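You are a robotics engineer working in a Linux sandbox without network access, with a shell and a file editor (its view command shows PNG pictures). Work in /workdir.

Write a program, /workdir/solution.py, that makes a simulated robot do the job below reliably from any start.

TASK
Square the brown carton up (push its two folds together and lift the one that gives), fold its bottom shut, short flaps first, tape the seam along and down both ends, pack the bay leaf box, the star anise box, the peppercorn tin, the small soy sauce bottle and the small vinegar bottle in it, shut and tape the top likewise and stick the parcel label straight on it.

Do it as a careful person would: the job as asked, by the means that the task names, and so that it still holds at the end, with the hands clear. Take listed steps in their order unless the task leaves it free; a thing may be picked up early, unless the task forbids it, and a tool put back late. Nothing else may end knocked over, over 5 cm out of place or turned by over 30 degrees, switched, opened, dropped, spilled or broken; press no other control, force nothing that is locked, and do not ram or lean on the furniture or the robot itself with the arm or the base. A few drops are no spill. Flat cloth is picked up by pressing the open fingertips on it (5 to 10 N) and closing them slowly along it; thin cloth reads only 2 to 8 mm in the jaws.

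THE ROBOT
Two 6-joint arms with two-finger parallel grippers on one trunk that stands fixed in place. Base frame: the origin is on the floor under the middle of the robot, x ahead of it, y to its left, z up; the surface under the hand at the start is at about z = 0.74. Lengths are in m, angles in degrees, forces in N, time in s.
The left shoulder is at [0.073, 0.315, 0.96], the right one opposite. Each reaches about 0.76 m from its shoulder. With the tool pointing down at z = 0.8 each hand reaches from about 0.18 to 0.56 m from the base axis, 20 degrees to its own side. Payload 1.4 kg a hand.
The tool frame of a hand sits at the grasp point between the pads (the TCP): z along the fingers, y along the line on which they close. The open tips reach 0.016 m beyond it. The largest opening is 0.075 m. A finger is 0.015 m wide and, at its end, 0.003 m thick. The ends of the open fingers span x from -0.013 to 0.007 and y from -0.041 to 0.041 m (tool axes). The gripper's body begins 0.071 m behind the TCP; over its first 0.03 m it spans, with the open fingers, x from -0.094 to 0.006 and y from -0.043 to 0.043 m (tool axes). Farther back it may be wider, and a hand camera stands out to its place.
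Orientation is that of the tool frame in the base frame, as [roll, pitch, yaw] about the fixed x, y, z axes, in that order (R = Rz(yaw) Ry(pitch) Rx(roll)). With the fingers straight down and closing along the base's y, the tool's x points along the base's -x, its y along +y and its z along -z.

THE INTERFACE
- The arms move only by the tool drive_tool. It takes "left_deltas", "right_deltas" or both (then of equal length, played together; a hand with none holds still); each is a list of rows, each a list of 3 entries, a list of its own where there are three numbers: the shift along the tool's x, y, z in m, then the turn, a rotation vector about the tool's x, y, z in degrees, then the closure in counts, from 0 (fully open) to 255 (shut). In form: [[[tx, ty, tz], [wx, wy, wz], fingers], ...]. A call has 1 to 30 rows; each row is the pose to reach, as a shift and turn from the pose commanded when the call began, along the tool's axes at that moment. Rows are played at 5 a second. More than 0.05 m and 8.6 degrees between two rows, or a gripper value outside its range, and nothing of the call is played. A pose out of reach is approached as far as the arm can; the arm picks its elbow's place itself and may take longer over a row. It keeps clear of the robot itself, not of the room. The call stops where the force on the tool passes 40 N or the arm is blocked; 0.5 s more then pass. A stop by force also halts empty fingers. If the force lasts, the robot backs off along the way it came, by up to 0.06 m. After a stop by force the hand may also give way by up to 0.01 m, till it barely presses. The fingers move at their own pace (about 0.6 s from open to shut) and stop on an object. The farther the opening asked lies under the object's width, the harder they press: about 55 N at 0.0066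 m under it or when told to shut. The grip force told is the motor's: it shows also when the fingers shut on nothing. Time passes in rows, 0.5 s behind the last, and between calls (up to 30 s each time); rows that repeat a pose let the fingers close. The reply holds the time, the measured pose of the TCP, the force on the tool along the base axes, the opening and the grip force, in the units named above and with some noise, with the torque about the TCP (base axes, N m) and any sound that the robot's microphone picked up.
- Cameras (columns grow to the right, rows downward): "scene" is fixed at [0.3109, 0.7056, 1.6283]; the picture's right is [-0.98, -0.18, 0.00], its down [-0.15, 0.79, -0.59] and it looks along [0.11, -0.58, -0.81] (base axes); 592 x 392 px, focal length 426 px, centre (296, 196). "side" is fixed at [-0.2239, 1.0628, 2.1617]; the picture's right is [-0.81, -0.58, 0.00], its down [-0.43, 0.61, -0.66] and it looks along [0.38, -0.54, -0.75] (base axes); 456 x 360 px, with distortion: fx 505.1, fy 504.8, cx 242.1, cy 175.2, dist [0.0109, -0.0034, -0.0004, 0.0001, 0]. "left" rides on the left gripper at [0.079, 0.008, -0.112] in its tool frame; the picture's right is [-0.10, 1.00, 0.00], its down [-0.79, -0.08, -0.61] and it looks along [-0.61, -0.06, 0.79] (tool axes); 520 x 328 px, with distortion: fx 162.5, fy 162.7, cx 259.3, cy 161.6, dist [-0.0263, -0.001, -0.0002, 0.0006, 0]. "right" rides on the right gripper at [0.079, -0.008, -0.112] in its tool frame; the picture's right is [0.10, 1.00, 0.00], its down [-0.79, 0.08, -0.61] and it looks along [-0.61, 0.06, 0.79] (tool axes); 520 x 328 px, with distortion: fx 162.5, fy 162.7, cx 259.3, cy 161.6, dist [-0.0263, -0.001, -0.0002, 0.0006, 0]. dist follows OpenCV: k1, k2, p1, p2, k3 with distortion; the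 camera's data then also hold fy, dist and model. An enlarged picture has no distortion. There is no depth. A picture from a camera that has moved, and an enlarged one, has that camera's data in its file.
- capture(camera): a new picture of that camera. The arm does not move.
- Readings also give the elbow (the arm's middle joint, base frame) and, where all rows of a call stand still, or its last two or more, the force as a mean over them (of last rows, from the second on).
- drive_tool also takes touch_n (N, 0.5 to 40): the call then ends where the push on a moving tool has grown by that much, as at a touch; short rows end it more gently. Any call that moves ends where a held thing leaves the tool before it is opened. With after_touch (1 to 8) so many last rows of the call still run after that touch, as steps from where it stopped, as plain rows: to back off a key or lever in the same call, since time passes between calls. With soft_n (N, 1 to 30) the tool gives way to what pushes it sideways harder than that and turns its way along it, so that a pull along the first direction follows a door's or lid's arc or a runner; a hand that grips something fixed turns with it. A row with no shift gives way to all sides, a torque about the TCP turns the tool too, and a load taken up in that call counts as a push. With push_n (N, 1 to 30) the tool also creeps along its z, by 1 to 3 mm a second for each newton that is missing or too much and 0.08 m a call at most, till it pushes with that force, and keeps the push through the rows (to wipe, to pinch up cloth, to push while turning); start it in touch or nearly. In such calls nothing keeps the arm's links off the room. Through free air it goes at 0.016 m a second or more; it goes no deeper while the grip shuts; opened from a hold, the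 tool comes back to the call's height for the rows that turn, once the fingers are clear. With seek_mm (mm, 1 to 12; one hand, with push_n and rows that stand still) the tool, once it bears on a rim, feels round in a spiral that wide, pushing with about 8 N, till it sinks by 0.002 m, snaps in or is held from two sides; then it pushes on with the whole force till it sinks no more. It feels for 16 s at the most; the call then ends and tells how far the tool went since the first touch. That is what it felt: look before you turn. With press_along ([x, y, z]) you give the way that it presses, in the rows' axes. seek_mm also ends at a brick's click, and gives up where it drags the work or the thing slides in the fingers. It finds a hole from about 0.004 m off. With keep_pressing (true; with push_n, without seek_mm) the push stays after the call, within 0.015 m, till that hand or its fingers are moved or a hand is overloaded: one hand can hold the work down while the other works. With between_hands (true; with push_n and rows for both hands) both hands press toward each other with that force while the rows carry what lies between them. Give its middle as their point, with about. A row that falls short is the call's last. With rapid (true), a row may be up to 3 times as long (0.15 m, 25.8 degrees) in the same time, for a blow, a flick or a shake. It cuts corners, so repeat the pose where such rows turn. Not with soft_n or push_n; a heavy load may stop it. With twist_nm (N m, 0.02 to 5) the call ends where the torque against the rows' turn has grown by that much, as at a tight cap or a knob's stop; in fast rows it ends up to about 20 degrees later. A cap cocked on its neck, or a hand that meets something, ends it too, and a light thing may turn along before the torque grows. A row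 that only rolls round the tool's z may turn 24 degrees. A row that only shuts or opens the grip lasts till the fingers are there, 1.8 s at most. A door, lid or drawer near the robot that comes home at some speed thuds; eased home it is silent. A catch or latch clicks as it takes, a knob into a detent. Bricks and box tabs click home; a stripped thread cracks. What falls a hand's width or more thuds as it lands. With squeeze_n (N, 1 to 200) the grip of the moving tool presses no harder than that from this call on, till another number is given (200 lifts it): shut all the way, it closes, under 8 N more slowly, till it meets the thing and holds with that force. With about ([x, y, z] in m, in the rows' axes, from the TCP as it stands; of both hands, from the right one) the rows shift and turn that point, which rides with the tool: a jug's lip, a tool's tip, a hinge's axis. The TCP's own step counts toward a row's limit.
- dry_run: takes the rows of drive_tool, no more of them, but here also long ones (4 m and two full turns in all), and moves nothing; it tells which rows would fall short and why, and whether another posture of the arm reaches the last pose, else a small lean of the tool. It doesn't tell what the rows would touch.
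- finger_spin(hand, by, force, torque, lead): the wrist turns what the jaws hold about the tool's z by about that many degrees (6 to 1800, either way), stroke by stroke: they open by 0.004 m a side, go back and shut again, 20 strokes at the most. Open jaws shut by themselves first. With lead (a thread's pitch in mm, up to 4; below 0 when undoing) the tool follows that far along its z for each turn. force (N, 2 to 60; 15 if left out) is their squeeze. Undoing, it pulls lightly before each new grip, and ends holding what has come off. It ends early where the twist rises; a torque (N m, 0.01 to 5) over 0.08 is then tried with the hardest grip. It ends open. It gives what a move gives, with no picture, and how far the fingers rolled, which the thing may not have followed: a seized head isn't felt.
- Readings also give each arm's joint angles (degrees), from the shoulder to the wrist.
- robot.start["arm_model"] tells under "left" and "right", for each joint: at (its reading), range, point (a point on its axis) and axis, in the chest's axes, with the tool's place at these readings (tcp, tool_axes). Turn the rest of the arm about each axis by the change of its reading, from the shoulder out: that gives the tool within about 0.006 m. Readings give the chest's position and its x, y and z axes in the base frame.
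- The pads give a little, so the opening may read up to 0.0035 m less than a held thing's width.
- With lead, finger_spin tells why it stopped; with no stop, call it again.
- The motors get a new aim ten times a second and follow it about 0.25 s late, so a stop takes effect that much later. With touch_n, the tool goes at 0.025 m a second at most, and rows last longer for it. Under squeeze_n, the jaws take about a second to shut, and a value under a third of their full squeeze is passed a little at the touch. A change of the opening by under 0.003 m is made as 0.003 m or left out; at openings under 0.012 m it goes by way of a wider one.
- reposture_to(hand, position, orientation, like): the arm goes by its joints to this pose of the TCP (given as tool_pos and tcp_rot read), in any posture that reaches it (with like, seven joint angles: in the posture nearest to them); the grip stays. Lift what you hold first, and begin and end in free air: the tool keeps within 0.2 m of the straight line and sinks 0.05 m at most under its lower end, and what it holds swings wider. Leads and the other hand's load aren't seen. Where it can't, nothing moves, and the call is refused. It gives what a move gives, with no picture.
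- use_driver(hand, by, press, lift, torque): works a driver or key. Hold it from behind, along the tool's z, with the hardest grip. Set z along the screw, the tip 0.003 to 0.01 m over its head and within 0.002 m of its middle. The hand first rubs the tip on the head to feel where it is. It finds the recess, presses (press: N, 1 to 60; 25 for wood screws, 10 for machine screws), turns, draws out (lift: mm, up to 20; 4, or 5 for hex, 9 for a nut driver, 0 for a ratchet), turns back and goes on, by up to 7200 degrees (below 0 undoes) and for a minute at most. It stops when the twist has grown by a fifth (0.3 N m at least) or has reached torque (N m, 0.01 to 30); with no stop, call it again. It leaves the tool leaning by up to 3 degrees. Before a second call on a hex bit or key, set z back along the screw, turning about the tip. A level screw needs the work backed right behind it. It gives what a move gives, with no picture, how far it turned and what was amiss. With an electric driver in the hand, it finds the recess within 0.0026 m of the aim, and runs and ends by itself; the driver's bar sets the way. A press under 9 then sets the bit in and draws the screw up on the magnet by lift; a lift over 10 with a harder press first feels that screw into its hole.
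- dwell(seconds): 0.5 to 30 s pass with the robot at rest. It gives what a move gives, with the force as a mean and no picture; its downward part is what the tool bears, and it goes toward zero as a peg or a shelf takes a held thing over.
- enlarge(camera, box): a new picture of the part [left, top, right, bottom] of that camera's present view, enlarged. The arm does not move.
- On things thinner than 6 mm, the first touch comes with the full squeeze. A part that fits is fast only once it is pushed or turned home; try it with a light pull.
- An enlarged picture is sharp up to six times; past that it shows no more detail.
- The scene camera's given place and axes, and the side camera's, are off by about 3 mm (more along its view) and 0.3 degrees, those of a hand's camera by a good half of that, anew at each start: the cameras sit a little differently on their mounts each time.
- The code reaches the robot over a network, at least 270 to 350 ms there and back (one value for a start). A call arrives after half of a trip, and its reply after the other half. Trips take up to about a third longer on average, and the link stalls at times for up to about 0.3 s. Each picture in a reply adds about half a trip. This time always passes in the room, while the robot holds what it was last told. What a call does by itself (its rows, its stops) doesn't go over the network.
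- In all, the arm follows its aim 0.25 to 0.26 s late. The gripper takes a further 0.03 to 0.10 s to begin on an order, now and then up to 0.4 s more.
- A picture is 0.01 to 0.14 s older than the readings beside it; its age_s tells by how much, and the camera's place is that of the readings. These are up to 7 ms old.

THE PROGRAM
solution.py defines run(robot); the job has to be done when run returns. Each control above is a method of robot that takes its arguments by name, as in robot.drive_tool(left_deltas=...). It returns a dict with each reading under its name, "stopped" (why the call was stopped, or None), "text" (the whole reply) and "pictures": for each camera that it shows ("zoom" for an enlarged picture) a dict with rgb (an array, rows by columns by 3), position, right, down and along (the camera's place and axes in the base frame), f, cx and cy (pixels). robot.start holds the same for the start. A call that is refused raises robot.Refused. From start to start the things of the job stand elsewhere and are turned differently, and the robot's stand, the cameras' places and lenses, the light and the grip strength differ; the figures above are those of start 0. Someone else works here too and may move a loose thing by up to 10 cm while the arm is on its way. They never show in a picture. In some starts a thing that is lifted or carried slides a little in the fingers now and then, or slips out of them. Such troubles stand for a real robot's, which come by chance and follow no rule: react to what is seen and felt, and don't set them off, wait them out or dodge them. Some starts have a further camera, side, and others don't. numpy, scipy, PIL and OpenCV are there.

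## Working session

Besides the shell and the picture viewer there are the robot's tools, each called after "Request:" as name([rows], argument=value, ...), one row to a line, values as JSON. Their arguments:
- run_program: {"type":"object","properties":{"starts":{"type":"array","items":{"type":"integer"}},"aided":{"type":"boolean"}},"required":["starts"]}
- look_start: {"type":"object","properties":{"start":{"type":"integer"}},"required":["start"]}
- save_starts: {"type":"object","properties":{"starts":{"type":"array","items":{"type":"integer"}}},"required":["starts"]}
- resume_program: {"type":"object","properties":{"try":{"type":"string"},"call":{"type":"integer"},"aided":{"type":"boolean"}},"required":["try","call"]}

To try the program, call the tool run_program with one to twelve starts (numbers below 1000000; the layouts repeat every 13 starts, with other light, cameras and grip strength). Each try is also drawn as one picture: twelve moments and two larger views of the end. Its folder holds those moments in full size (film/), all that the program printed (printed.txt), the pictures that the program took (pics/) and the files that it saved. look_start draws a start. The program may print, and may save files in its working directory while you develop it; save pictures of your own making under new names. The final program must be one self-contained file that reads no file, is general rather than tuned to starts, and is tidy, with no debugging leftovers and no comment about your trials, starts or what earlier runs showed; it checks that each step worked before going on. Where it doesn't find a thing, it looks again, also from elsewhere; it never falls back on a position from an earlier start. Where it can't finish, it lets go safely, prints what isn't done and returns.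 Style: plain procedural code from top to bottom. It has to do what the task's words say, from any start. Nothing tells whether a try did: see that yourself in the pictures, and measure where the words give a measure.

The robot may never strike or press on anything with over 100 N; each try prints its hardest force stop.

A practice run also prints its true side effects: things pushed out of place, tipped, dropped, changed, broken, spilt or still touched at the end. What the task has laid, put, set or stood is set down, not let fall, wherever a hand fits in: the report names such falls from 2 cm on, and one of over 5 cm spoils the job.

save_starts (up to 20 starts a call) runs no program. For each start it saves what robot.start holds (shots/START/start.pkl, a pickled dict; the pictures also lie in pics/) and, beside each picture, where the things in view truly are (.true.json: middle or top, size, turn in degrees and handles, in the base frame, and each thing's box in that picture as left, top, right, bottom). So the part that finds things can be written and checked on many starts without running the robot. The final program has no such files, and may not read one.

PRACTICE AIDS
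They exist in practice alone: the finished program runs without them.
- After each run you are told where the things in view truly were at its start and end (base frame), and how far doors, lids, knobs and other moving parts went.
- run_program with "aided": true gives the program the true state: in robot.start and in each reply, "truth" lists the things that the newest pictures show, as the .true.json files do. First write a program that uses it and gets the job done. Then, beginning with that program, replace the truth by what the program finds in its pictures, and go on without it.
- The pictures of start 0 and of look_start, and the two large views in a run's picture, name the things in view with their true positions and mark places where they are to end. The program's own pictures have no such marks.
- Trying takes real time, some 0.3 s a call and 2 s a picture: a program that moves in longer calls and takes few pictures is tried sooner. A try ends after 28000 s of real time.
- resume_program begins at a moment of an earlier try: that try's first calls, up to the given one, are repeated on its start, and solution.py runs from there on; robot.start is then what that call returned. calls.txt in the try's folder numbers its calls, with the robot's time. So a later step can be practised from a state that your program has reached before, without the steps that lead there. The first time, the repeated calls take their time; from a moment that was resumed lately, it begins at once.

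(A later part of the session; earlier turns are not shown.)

View /workdir/tmp/mont.jpg

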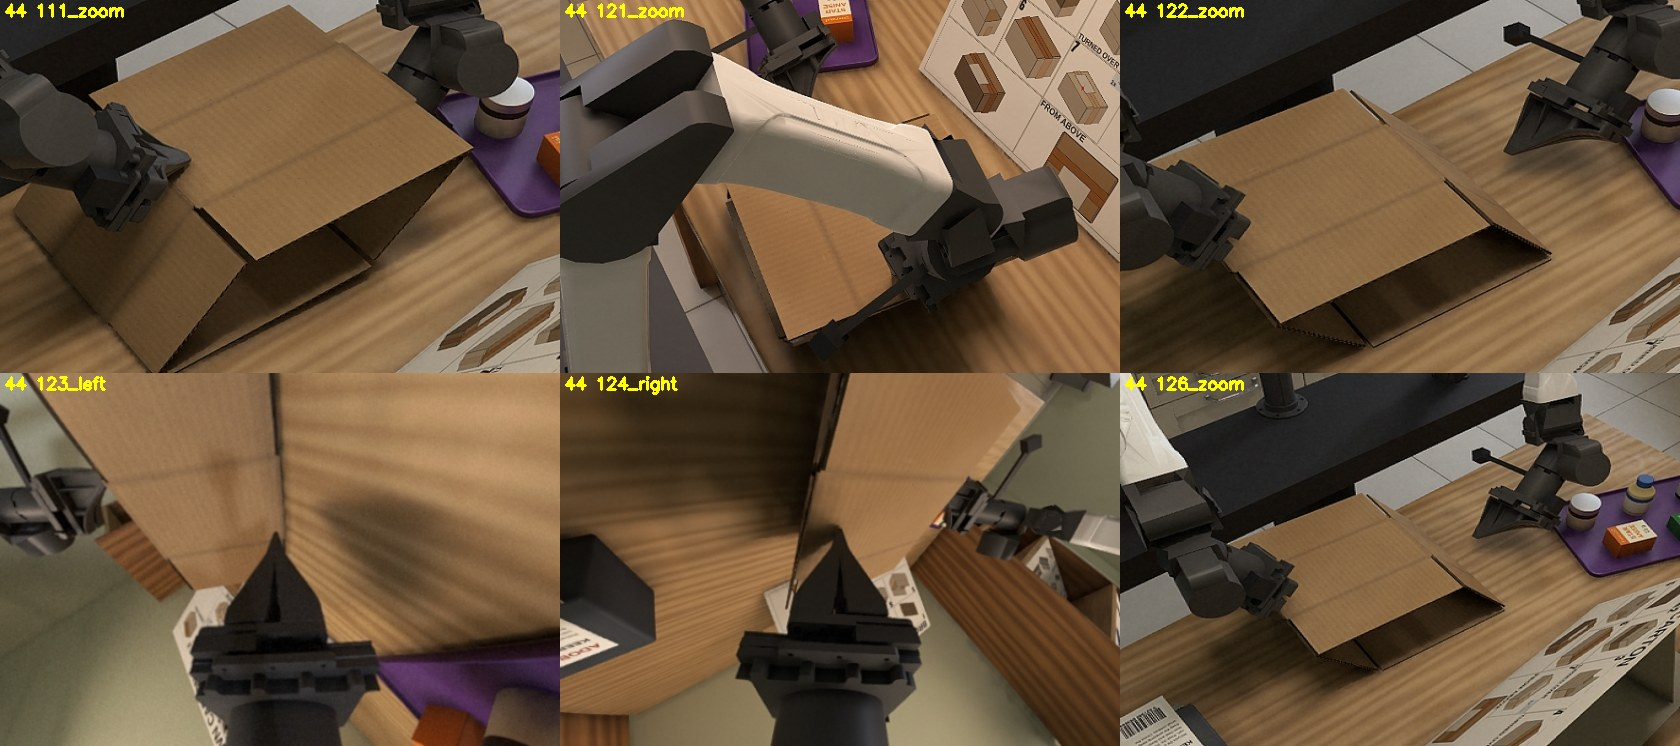

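```bash
cd /workdir; wc -l new/*.py; cat new/a_base.py new/b_arm.py new/c_move.py
```

```text
   121 new/a_base.py
   179 new/b_arm.py
   225 new/c_move.py
   220 new/d_see.py
   229 new/e_things.py
    64 new/f_shapes.py
   113 new/g_room.py
   124 new/g_sight.py
    86 new/h_gun.py
   217 new/i_open.py
   191 new/j_flaps.py
   138 new/k_tape.py
   144 new/l_turn.py
   165 new/m_pack.py
   154 new/n_label.py
    76 new/z_run.py
  2446 total
"""Squares up a carton, tapes its bottom, packs five goods in it, tapes its top and labels it."""
import contextlib
import itertools
import math
import re

import cv2
import numpy as np
from scipy.spatial.transform import Rotation as Rot

HANDS = ("left", "right")
SIDE = {"left": 1, "right": -1}
OTHER = {"left": "right", "right": "left"}
X, Y, UP = np.eye(3)
NONE = np.zeros(3)
TABLE = 0.74
S = {}


class Trouble(Exception):
    """A step that did not work."""


class FellShort(Trouble):
    """A move that the robot did not take to its end."""


# ---------------------------------------------------------------- poses

def unit(v):
    v = np.asarray(v, float)
    return v / np.linalg.norm(v, axis=-1, keepdims=True)


def sin(degrees):
    return np.sin(np.radians(degrees))


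def cos(degrees):
    return np.cos(np.radians(degrees))


def wrap(degrees, period=360):
    return (degrees + period / 2) % period - period / 2


def rot(axis, degrees):
    """The turn about a unit axis, for one angle or for many."""
    K = np.array([[0, -axis[2], axis[1]], [axis[2], 0, -axis[0]], [-axis[1], axis[0], 0]])
    a = np.radians(degrees)[..., None, None]
    return np.eye(3) + np.sin(a) * K + (1 - np.cos(a)) * (K @ K)


def pose(p=NONE, R=np.eye(3)):
    p = np.asarray(p, float)
    T = np.zeros(np.broadcast_shapes(p.shape[:-1], R.shape[:-2]) + (4, 4))
    T[..., :3, :3], T[..., :3, 3], T[..., 3, 3] = R, p, 1
    return T


def inv(T):
    return pose(-T[:3, :3].T @ T[:3, 3], T[:3, :3].T)


def apply(T, p):
    return np.asarray(p, float) @ T[:3, :3].T + T[:3, 3]


def moved(T, shift):
    return pose(T[..., :3, 3] + shift, T[..., :3, :3])


def backed(T, distance):
    return T @ pose([0, 0, -distance])


def rotvec(R):
    return np.degrees(Rot.from_matrix(R).as_rotvec())


def nudge(six):
    """The pose of a small shift (m) and turn (radians)."""
    return pose(six[:3], Rot.from_rotvec(six[3:]).as_matrix())


def aim(along, closing):
    """Tool axes for fingers that point along one direction and close along another."""
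    z = unit(along)
    y = unit(np.asarray(closing, float) - z * np.dot(closing, z))
    return np.column_stack([np.cross(y, z), y, z])


def leaning(heading, tilt, roll=0.0):
    """Tool axes for fingers that lean from straight down toward a heading; with no roll they close across it."""
    return rot(UP, heading) @ rot(Y, -tilt) @ np.diag([-1.0, 1, -1]) @ rot(UP, roll)


def placed(x, y, z, yaw):
    return pose([x, y, z], rot(UP, yaw))


def yaw_of(T):
    return math.degrees(math.atan2(T[1, 0], T[0, 0]))


def blend(A, B, s):
    w = Rot.from_matrix(A[:3, :3].T @ B[:3, :3]).as_rotvec()
    return pose(A[:3, 3] + s * (B[:3, 3] - A[:3, 3]), A[:3, :3] @ Rot.from_rotvec(w * s).as_matrix())


def apart(A, B):
    """The distance and the angle between two poses."""
    return np.linalg.norm(B[:3, 3] - A[:3, 3]), np.linalg.norm(rotvec(A[:3, :3].T @ B[:3, :3]))


def line(A, B, step=0.03, turn=7.0):
    distance, angle = apart(A, B)
    n = max(1, math.ceil(distance / step), math.ceil(angle / turn))
    return [blend(A, B, (i + 1) / n) for i in range(n)]


# ---------------------------------------------------------------- the arms and the room they need

JOINTS = [0, 1, 3, 4, 5, 6]
STIFFNESS = np.array([80.0, 80, 80, 10, 10, 10])
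TIP = np.array([-0.003, 0.0, 0.016])
WRIST = np.array([-0.044, 0.0, -0.1663])
UPPER, FORE, KNEE, NECK = 0.264, 0.245, 0.06, 0.0741
READ, ARM = {}, {}


def load_arms(start):
    """READ holds the arms as their motors tell them, ARM as they truly are once they have been measured."""
    chest = pose(start["chest position"], np.array(start["chest axes"], float).T)
    for hand in HANDS:
        model = start["arm_model"][hand]
        low, high = np.array(model["range"], float)[JOINTS].T
        READ[hand] = dict(
            side=SIDE[hand], at=np.array(model["at"], float)[JOINTS], low=low, high=high, off=np.zeros(6), seat=pose(),
            point=apply(chest, np.array(model["point"])[JOINTS]), axis=unit(np.array(model["axis"])[JOINTS]) @ chest[:3, :3].T,
            tool=chest @ pose(model["tcp"], Rot.from_matrix(np.array(model["tool_axes"], float).T).as_matrix()))
        ARM[hand] = dict(READ[hand], mount=pose())


def forward(arm, q):
    """Tool poses, joint points and joint axes for one set of joint angles or for many."""
    turns = np.asarray(q, float) + arm["off"] - arm["at"]
    T, points, axes = arm["seat"] + np.zeros(turns.shape[:-1] + (4, 4)), [], []
    for j, (point, axis) in enumerate(zip(arm["point"], arm["axis"])):
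        points.append(T[..., :3, :3] @ point + T[..., :3, 3])
        axes.append(T[..., :3, :3] @ axis)
        R = rot(axis, turns[..., j])
        T = T @ pose(point - R @ point, R)
    return T @ arm["tool"], np.stack(points, -2), np.stack(axes, -2)


def postures(arm, T):
    """Joint angles, their distance from the joints' ends and balls that fill the links, for many tool poses."""
    T = inv(arm["seat"]) @ T
    R, foot = T[:, :3, :3], np.r_[arm["point"][0, :2], arm["point"][1, 2]]
    wrist = T[:, :3, 3] + R @ WRIST
    h = np.arctan2(wrist[:, 1] - foot[1], wrist[:, 0] - foot[0])
    out, across = np.column_stack([np.cos(h), np.sin(h), 0 * h]), np.column_stack([-np.sin(h), np.cos(h), 0 * h])
    yaw = np.arcsin(np.clip((R[:, :, 2] * across).sum(1), -1, 1))
    pitch = np.arctan2(-R[:, 2, 2], (R[:, :, 2] * out).sum(1))

    def slope(angle):
        return out * np.sin(angle)[:, None] + UP * np.cos(angle)[:, None]

    top, shoulder = slope(pitch), foot + 0.02 * out
    roll = np.arctan2((R[:, :, 1] * top).sum(1), -(R[:, :, 0] * top).sum(1))
    joint4 = wrist - NECK * slope(pitch + math.pi / 2)
    r, z, fore = ((joint4 - shoulder) * out).sum(1), joint4[:, 2] - foot[2], math.hypot(FORE, KNEE)
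    bend = np.arccos(np.clip((r ** 2 + z ** 2 - UPPER ** 2 - fore ** 2) / (2 * UPPER * fore), -1, 1))
    lean = np.arctan2(r, z) - np.arctan2(fore * np.sin(bend), UPPER + fore * np.cos(bend))
    third, side = bend + math.atan2(KNEE, FORE), arm["side"]
    q = np.degrees(np.column_stack([-side * h, lean, third, pitch - lean - third + math.pi / 2, math.pi / 2 + side * yaw, -side * roll])) - arm["off"]
    room = np.minimum(np.minimum(q - arm["low"], arm["high"] - q).min(1), q[:, 2] - 30)
    elbow = shoulder + UPPER * slope(lean)
    knee = elbow + KNEE * slope(lean + third - math.pi / 2)
    links = [wrist + 0.045 * top, wrist + 0.065 * top, joint4 + 0.012 * across, joint4 - 0.012 * across, (joint4 + wrist) / 2 + 0.02 * top, elbow]
    links += [joint4 + s * (knee - joint4) for s in np.linspace(0.15, 1, 6)] + [elbow + s * (shoulder - elbow) for s in (0.22, 0.44)]
    return q, room, apply(arm["seat"], np.stack(links, 1))


LINK_RADII = np.array([0.036, 0.036, 0.04, 0.04, 0.033, 0.055] + [0.037] * 6 + [0.048] * 2)
LINK_BERTHS = LINK_RADII + np.array([0.005] * 5 + [0.03] + [0.005] * 4 + [0.01, 0.025, 0.015, 0.005])  # what the robot keeps between its arms


def inverse(arm, T):
    return postures(arm, T[None])[0][0]


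def beads(a, b, radius, end_radius=None, n=None):
    """A row of balls (x, y, z, radius) from one point to another."""
    n = n or max(2, math.ceil(np.linalg.norm(np.subtract(b, a)) / max(radius, 0.012)) + 1)
    return np.column_stack([np.linspace(a, b, n), np.linspace(radius, end_radius or radius, n)])


def hand_balls(opening):
    """Balls that fill the gripper and its camera, in the tool frame."""
    parts = []
    for side in (-1, 1):
        y = side * opening / 2
        parts.append(beads([0.003, y + side * 0.002, 0.014], [-0.005, y + side * 0.013, -0.062], 0.002, 0.012, 7))
        parts.append(beads([-0.009, y + side * 0.002, 0.014], [-0.076, y + side * 0.013, -0.062], 0.002, 0.012, 8))
        parts.append(beads([-0.016, y + side * 0.007, -0.02], [-0.04, y + side * 0.013, -0.062], 0.007, 0.012, 3))
    parts += [beads([x, -0.031, -0.086], [x, 0.031, -0.086], 0.016, n=4) for x in (-0.008, -0.044, -0.080)]
    parts += [beads([-0.044, 0, -0.115], [-0.044, 0, -0.17], 0.033), beads([0.0, 0, -0.125], [0.06, 0, -0.12], 0.008, n=5), [[0.085, 0, -0.119, 0.021]]]
    return np.vstack(parts)


def carried(T, balls):
    return np.column_stack([apply(T, balls[:, :3]), balls[:, 3:]])


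def outline(hand, T):
    """A few big balls round a hand and its arm, for the other hand to keep off."""
    own = np.array([[-0.006, 0, -0.002, 0.018], [-0.02, 0, -0.035, 0.032], [-0.044, 0, -0.08, 0.06], [-0.044, 0, -0.14, 0.038],
                    [0.03, 0, -0.122, 0.02], [0.085, 0, -0.119, 0.022]])
    links = postures(ARM[hand], T[None])[2][0]
    return np.vstack([carried(T, own), np.column_stack([links, LINK_BERTHS]), beads(ARM[hand]["point"][0], (links[-1] + ARM[hand]["point"][0]) / 2, 0.052, n=2)])


def block(T, low, high):
    """A box between two corners in frame T, as the inverse of its middle's pose and its half sizes."""
    low, high = np.asarray(low, float), np.asarray(high, float)
    return inv(T @ pose((low + high) / 2)).astype(np.float32), (np.abs(high - low) / 2).astype(np.float32)


TRUNK = [block(pose(), [-0.15, -0.45, 0.8], [0.163, 0.45, 0.915]), block(pose(), [-0.12, -0.05, 0.9], [-0.012, 0.05, 1.8])]


def gaps(points, blocks):
    """Distances from points to the nearest block, below zero inside it."""
    flat = points.reshape(-1, 3).T.astype(np.float32)
    least = np.ones(flat.shape[1], np.float32)
    for back, half in blocks:
        d = np.abs(back[:3, :3] @ flat + back[:3, 3:]) - half[:, None]
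        least = np.minimum(least, np.sqrt((np.maximum(d, 0) ** 2).sum(0)) + np.minimum(d.max(0), 0))
    return least.reshape(points.shape[:-1])


def ease(hand, T, blocks, balls=(), opening=0.0, load=None, spare=0.02, touch=0.022):
    """How freely an arm takes each of many tool poses: 1 with room to spare, 0 at a joint's end or a touch.

    The fingertips may come as near as they like, by the measure of touch; load holds balls for what is in the hand."""
    q, room, links = postures(ARM[hand], T)
    score = np.minimum(np.minimum(room / 14, 0.55 + room / 90), 1)
    fit = np.flatnonzero(score > -0.5)
    own = hand_balls(opening)
    radii = own[:, 3] - np.clip(touch - 0.25 * np.hypot(own[:, 0] - TIP[0], own[:, 2] - TIP[2]), 0, 1)
    if load is not None:
        own, radii = np.vstack([own, load]), np.r_[radii, load[:, 3]]
    middles = np.concatenate([T[fit, None, :3, 3] + own[:, :3] @ T[fit, :3, :3].transpose(0, 2, 1), links[fit]], 1)
    clear = (gaps(middles, list(blocks) + TRUNK) - np.r_[radii, LINK_RADII]).min(1)
    for ball in balls:
        clear = np.minimum(clear, (np.linalg.norm(middles - ball[:3], axis=2) - np.r_[own[:, 3] + 0.005, LINK_BERTHS]).min(1) - ball[3])
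    score[fit] = np.minimum(score[fit], clear / spare)
    return score


def passage(hand, A, B, blocks, balls, opening, load):
    """Tool poses from A to B along a curve of joint angles that keeps clear of everything, and the least room on the way."""
    arm = ARM[hand]
    qa, qb = inverse(arm, A), inverse(arm, B)

    def curves(bends, n):
        s = np.linspace(0, 1, n)[None, :, None]
        return qa + s * (qb - qa) + sum(np.sin((k + 1) * math.pi * s) * bends[:, None, k] for k in range(3))

    def judge(bends, n):
        q = curves(bends, n)
        T = forward(arm, q)[0]
        score = ease(hand, T.reshape(-1, 4, 4), blocks, balls, opening, load, 0.04, 0.0).reshape(len(bends), n)
        P = T[..., :3, 3]
        want = np.minimum(1, np.minimum(*[np.maximum(score[:, [i]], 0) + np.linalg.norm(P - P[:, [i]], axis=2) / 0.07 for i in (0, -1)]))
        lack = np.maximum(want - score, 0)
        steps = np.linalg.norm(np.diff(P, axis=1), axis=2) + np.linalg.norm(np.diff(q, axis=1), axis=2) / 500
        return 72 * (lack ** 2).mean(1) + 3 * lack.max(1) + n * (steps ** 2).sum(1), lack.max(1), score[:, 1:-1].min(1)

    dice, best = np.random.default_rng(0), np.zeros((3, 6))
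    cost, lack, room = (v[0] for v in judge(best[None], 96))
    for turn in range(24):
        if lack < min(0.05 * (turn + 1), 0.45):
            break
        spread = np.outer([1, 0.4, 0.15], [14, 18, 22, 25, 20, 20]) * 0.75 ** (turn % 8)
        bends = best + spread * dice.normal(size=(48, 3, 6)) * dice.uniform(0.2, 1.3, (48, 1, 1))
        bends = bends[np.argsort(judge(bends, 24)[0])[:4]]
        costs, lacks, rooms = judge(bends, 96)
        k = costs.argmin()
        if costs[k] < cost:
            best, cost, lack, room = bends[k], costs[k], lacks[k], rooms[k]
    T = forward(arm, curves(best[None], 200)[0])[0]
    turns = Rot.from_matrix(T[1:, :3, :3] @ T[:-1, :3, :3].transpose(0, 2, 1)).magnitude()
    way = np.r_[0, np.cumsum(np.maximum(np.linalg.norm(np.diff(T[:, :3, 3], axis=0), axis=1) / 0.035, turns / 0.125))]
    s = np.linspace(0, 1, math.ceil(way[-1]) + 3)[1:-1]
    return list(T[np.searchsorted(way, way[-1] * (s - 0.06 * np.sin(2 * math.pi * s)))]) + [B], room


# ---------------------------------------------------------------- moving

WIDE = 0.075
MOST_LAG = (0.1, 18.0)  # a tool that stays farther behind its command counts as blocked


def begin(robot):
    load_arms(robot.start)
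    S.update(robot=robot, reply=robot.start, things={}, opening=dict.fromkeys(HANDS, WIDE), trim=dict.fromkeys(HANDS, NONE))
    S.update(held=dict.fromkeys(HANDS), load=dict.fromkeys(HANDS), adrift={}, dropped=set(), other_ways=[])
    S.update(sent={hand: read_pose(hand) for hand in HANDS}, told={hand: read_pose(hand) for hand in HANDS})


def read_pose(hand):
    reply = S["reply"]
    return pose(reply[hand + "_tool_pos"], Rot.from_euler("xyz", reply[hand + "_tcp_rot"], degrees=True).as_matrix())


def truly(hand, T):
    return forward(ARM[hand], inverse(READ[hand], T))[0]


def as_read(hand, T):
    """The pose to ask for so that the tool, with the weight it bears, truly comes to T; kept within the joints' ends."""
    arm, held = READ[hand], S["held"][hand]
    if held and held["name"] == "gun":
        T = pushing(hand, T, GUN_WEIGHT * UP, np.cross(T[:3, :3] @ apply(inv(held["grip"]), GUN_MIDDLE), GUN_WEIGHT * UP))
    q = inverse(ARM[hand], T)
    return forward(arm, np.clip(q, np.maximum(arm["low"] + 1.5, [-999, -999, 19, -999, -999, -999]), arm["high"] - 1.5))[0]


def here(hand):
    return truly(hand, read_pose(hand))


def told(hand):
    return S["told"][hand]


def tip_of(hand):
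    return apply(here(hand), TIP)


def width(hand):
    return S["reply"][hand + "_grip_width"]


def tip_at(place, R, point=TIP):
    return pose(place - R @ point, R)


def hold(hand, name, grip, balls):
    """Notes that a hand has taken a thing from its place; the grip and the balls that fill the thing are in its own frame."""
    S["held"][hand], S["load"][hand] = dict(name=name, grip=grip, place=S["things"].pop(name), width=width(hand)), carried(inv(grip), balls)


def empty(hand):
    S["held"][hand] = S["load"][hand] = None


def start_afresh(hands):
    for hand in hands:
        S["sent"][hand], S["told"][hand], S["adrift"][hand] = read_pose(hand), here(hand), 0


def anchor(hand):
    """After a stop or a row that fell short the robot's command is not quite the one noted here; a move by the joints makes them one."""
    T = S["sent"][hand]
    del S["adrift"][hand]
    with contextlib.suppress(S["robot"].Refused):
        S["reply"] = S["robot"].reposture_to(hand=hand, position=T[:3, 3].tolist(), orientation=Rot.from_matrix(T[:3, :3]).as_euler("xyz", degrees=True).tolist(),
                                             like=list(S["reply"][hand + "_joint angles"]))


def note_shortfalls(paths):
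    """Adds up by how much the hands' commands have stayed behind the ends of these paths; returns the hands for which that is too much."""
    for hand, rows, by in re.findall(r"(left|right) hand out of reach.*?: row ([\d, ]+).*short by ([\d.]+) m", S["reply"]["text"]):
        rows = [int(row) for row in re.findall(r"\d+", rows)]
        if hand in paths and rows[-1] >= len(paths[hand]):
            S["adrift"][hand] = S["adrift"].get(hand, 0) + float(by) + apart(paths[hand][min(rows[0], len(paths[hand])) - 1], paths[hand][-1])[0]
    return [hand for hand in paths if S["adrift"].get(hand, 0) > 0.02]


def play(paths, **options):
    """Plays lists of tool poses, one list for each hand that moves; a stop on the way is trouble."""
    fine = {hand: [S["sent"][hand]] for hand in paths}
    for i in range(max(len(path) for path in paths.values())):
        legs = {hand: (fine[hand][-1], as_read(hand, path[min(i, len(path) - 1)])) for hand, path in paths.items()}
        n = max(len(line(A, B, 0.045, 8.0)) for A, B in legs.values())
        for hand, (A, B) in legs.items():
            fine[hand] += [blend(A, B, (k + 1) / n) for k in range(n)]
    for first in range(1, len(fine[hand]), 30):
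        rows = {}
        for hand, path in fine.items():
            closure = round(255 * (1 - S["opening"][hand] / WIDE))
            deltas = [inv(path[first - 1]) @ T for T in path[first:first + 30]]
            rows[hand + "_deltas"] = [[D[:3, 3].tolist(), rotvec(D[:3, :3]).tolist(), closure] for D in deltas]
            S["sent"][hand] = path[first:first + 30][-1]
        S["reply"] = S["robot"].drive_tool(**rows, **options)
        after_call(paths)  #dbg
        if S["reply"]["stopped"]:
            start_afresh(HANDS)
            raise Trouble(f"the arm {S['reply']['stopped']}")
        short = note_shortfalls({hand: path[first:first + 30] for hand, path in fine.items()})
        if short:
            S["told"].update({hand: truly(hand, S["sent"][hand]) for hand in paths})
            start_afresh(short)
            raise FellShort("a pose was out of reach")
    S["told"].update({hand: path[-1] for hand, path in paths.items()})


def route(hand, goals, step=0.03, turn=7.0):
    return [T for A, B in zip([told(hand)] + list(goals), goals) for T in line(A, B, step, turn)]


def go(hand, *goals, step=0.03, turn=7.0):
    play({hand: route(hand, goals, step, turn)})


def together(goals, step=0.025, turn=7.0):
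    play({hand: route(hand, way, step, turn) for hand, way in goals.items()})


def settle(hand, T, tries=2):
    """Makes up for the joints' friction until the tool rests at T."""
    for _ in range(tries):
        now, C = here(hand), told(hand)
        if np.linalg.norm(apply(T, TIP) - apply(now, TIP)) < 0.002:
            break
        go(hand, moved(C, apply(T, TIP) - apply(now, TIP)))


def jaws(hand, opening, **options):
    S["opening"][hand] = opening
    play({hand: [told(hand)] * 2}, **options)


def wait(seconds):
    S["reply"] = S["robot"].dwell(seconds=seconds)


def other_arm(hand):
    """Balls round the other arm and what it holds."""
    other = OTHER[hand]
    balls = outline(other, here(other))
    return balls if S["load"][other] is None else np.vstack([balls, carried(here(other), S["load"][other])])


def way_out(hand, T, blocks):
    """Of some straight ways that lead a hand from T out of the work, the one with the most room."""
    ways = [line(T, moved(backed(T, back), up * UP + aside), 0.012) for back, up in ((0.07, 0), (0.05, 0.05), (0, 0.09))
            for aside in (NONE, 0.03 * X, -0.03 * X, 0.03 * Y, -0.03 * Y)]
    scores = [ease(hand, np.array(way), blocks, other_arm(hand), width(hand), S["load"][hand], 0.04, 0.0) for way in ways]
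    return ways[np.argmax([score.mean() + score.min() for score in scores])]


def way_to(hand, T, blocks, opening=None):
    """A clear path for a hand; where the work is too near for one curve, it begins or ends with a straight stretch."""
    opening = S["opening"][hand] if opening is None else opening
    if hand in S["adrift"]:
        anchor(hand)
    ways = []
    for leave, arrive in ((0, 0), (1, 0), (0, 1), (1, 1)):
        head = [told(hand)] + (way_out(hand, told(hand), blocks)[1::2] if leave else [])
        tail = (way_out(hand, T, blocks)[1::2][::-1] if arrive else []) + [T]
        path, room = passage(hand, head[-1], tail[0], blocks, other_arm(hand), max(opening, width(hand)), S["load"][hand])
        for way in (head[1:], tail[:-1]):
            room = min([room, *ease(hand, np.array(way), blocks, other_arm(hand), width(hand), S["load"][hand], 0.04, 0.0)]) if way else room
        ways.append((room, head[1:] + path + tail[1:]))
        if room > 0.25:
            break
    room, path = max(ways, key=lambda way: way[0])
    if room < 0.2: log("  travel", hand, "room", round(room, 2), len(ways))  #dbg
    S["opening"][hand], S["trim"][hand] = opening, NONE
    return path


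def travel(hand, T, blocks, opening=None):
    """Takes a hand to T along a clear path; where the robot cuts that short, it plans anew from there."""
    for tries_left in (2, 1, 0):
        try:
            return play({hand: way_to(hand, T, blocks, opening)})
        except FellShort:
            log("  fell short", hand, mm(apart(here(hand), T)[0]))  #dbg
            if not tries_left:
                raise


def pushing(hand, T, force=NONE, moment=NONE):
    """The pose to ask for so that the soft joints hold the tool at T while it gives this force and moment."""
    q = inverse(ARM[hand], T)
    _, points, axes = forward(ARM[hand], q)
    torque = np.cross(axes, T[:3, 3] - points) @ force + axes @ moment
    return forward(ARM[hand], q + np.degrees(torque / STIFFNESS))[0]


def effort(T, force=NONE, moment=NONE, free=NONE, point=TIP):
    """What a hand is to do: be at T and push; along free, the work decides where its point comes to rest."""
    return T, force, moment, free, point


def servo(efforts, step=0.008):
    """One step of pushing, for one hand or both; learns from where they come to rest and returns by how much they miss."""
    goals, misses = {}, {}
    for hand, (T, force, moment, _, _) in efforts.items():
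        goal = moved(pushing(hand, T, force, moment), S["trim"][hand])
        near = blend(T, here(hand), min(1, 0.015 / (apart(T, here(hand))[0] + 1e-6)))
        goals[hand] = [blend(near, goal, 1 / max(1, *np.divide(apart(near, goal), MOST_LAG)))]
    together(goals, step, 5.0)
    for hand, (T, _, _, free, point) in efforts.items():
        misses[hand] = miss = apply(here(hand), point) - apply(T, point)
        S["trim"][hand] = np.clip(S["trim"][hand] - 0.7 * (miss - free * (miss @ free)), -0.035, 0.035)
    return misses


def rest_pose(hand):
    return pose([0.27, SIDE[hand] * 0.33, 1.0], leaning(0, 22))


def rest(*hands):
    for hand in hands:
        if apart(told(hand), rest_pose(hand))[0] > 0.01:
            travel(hand, rest_pose(hand), room())
```

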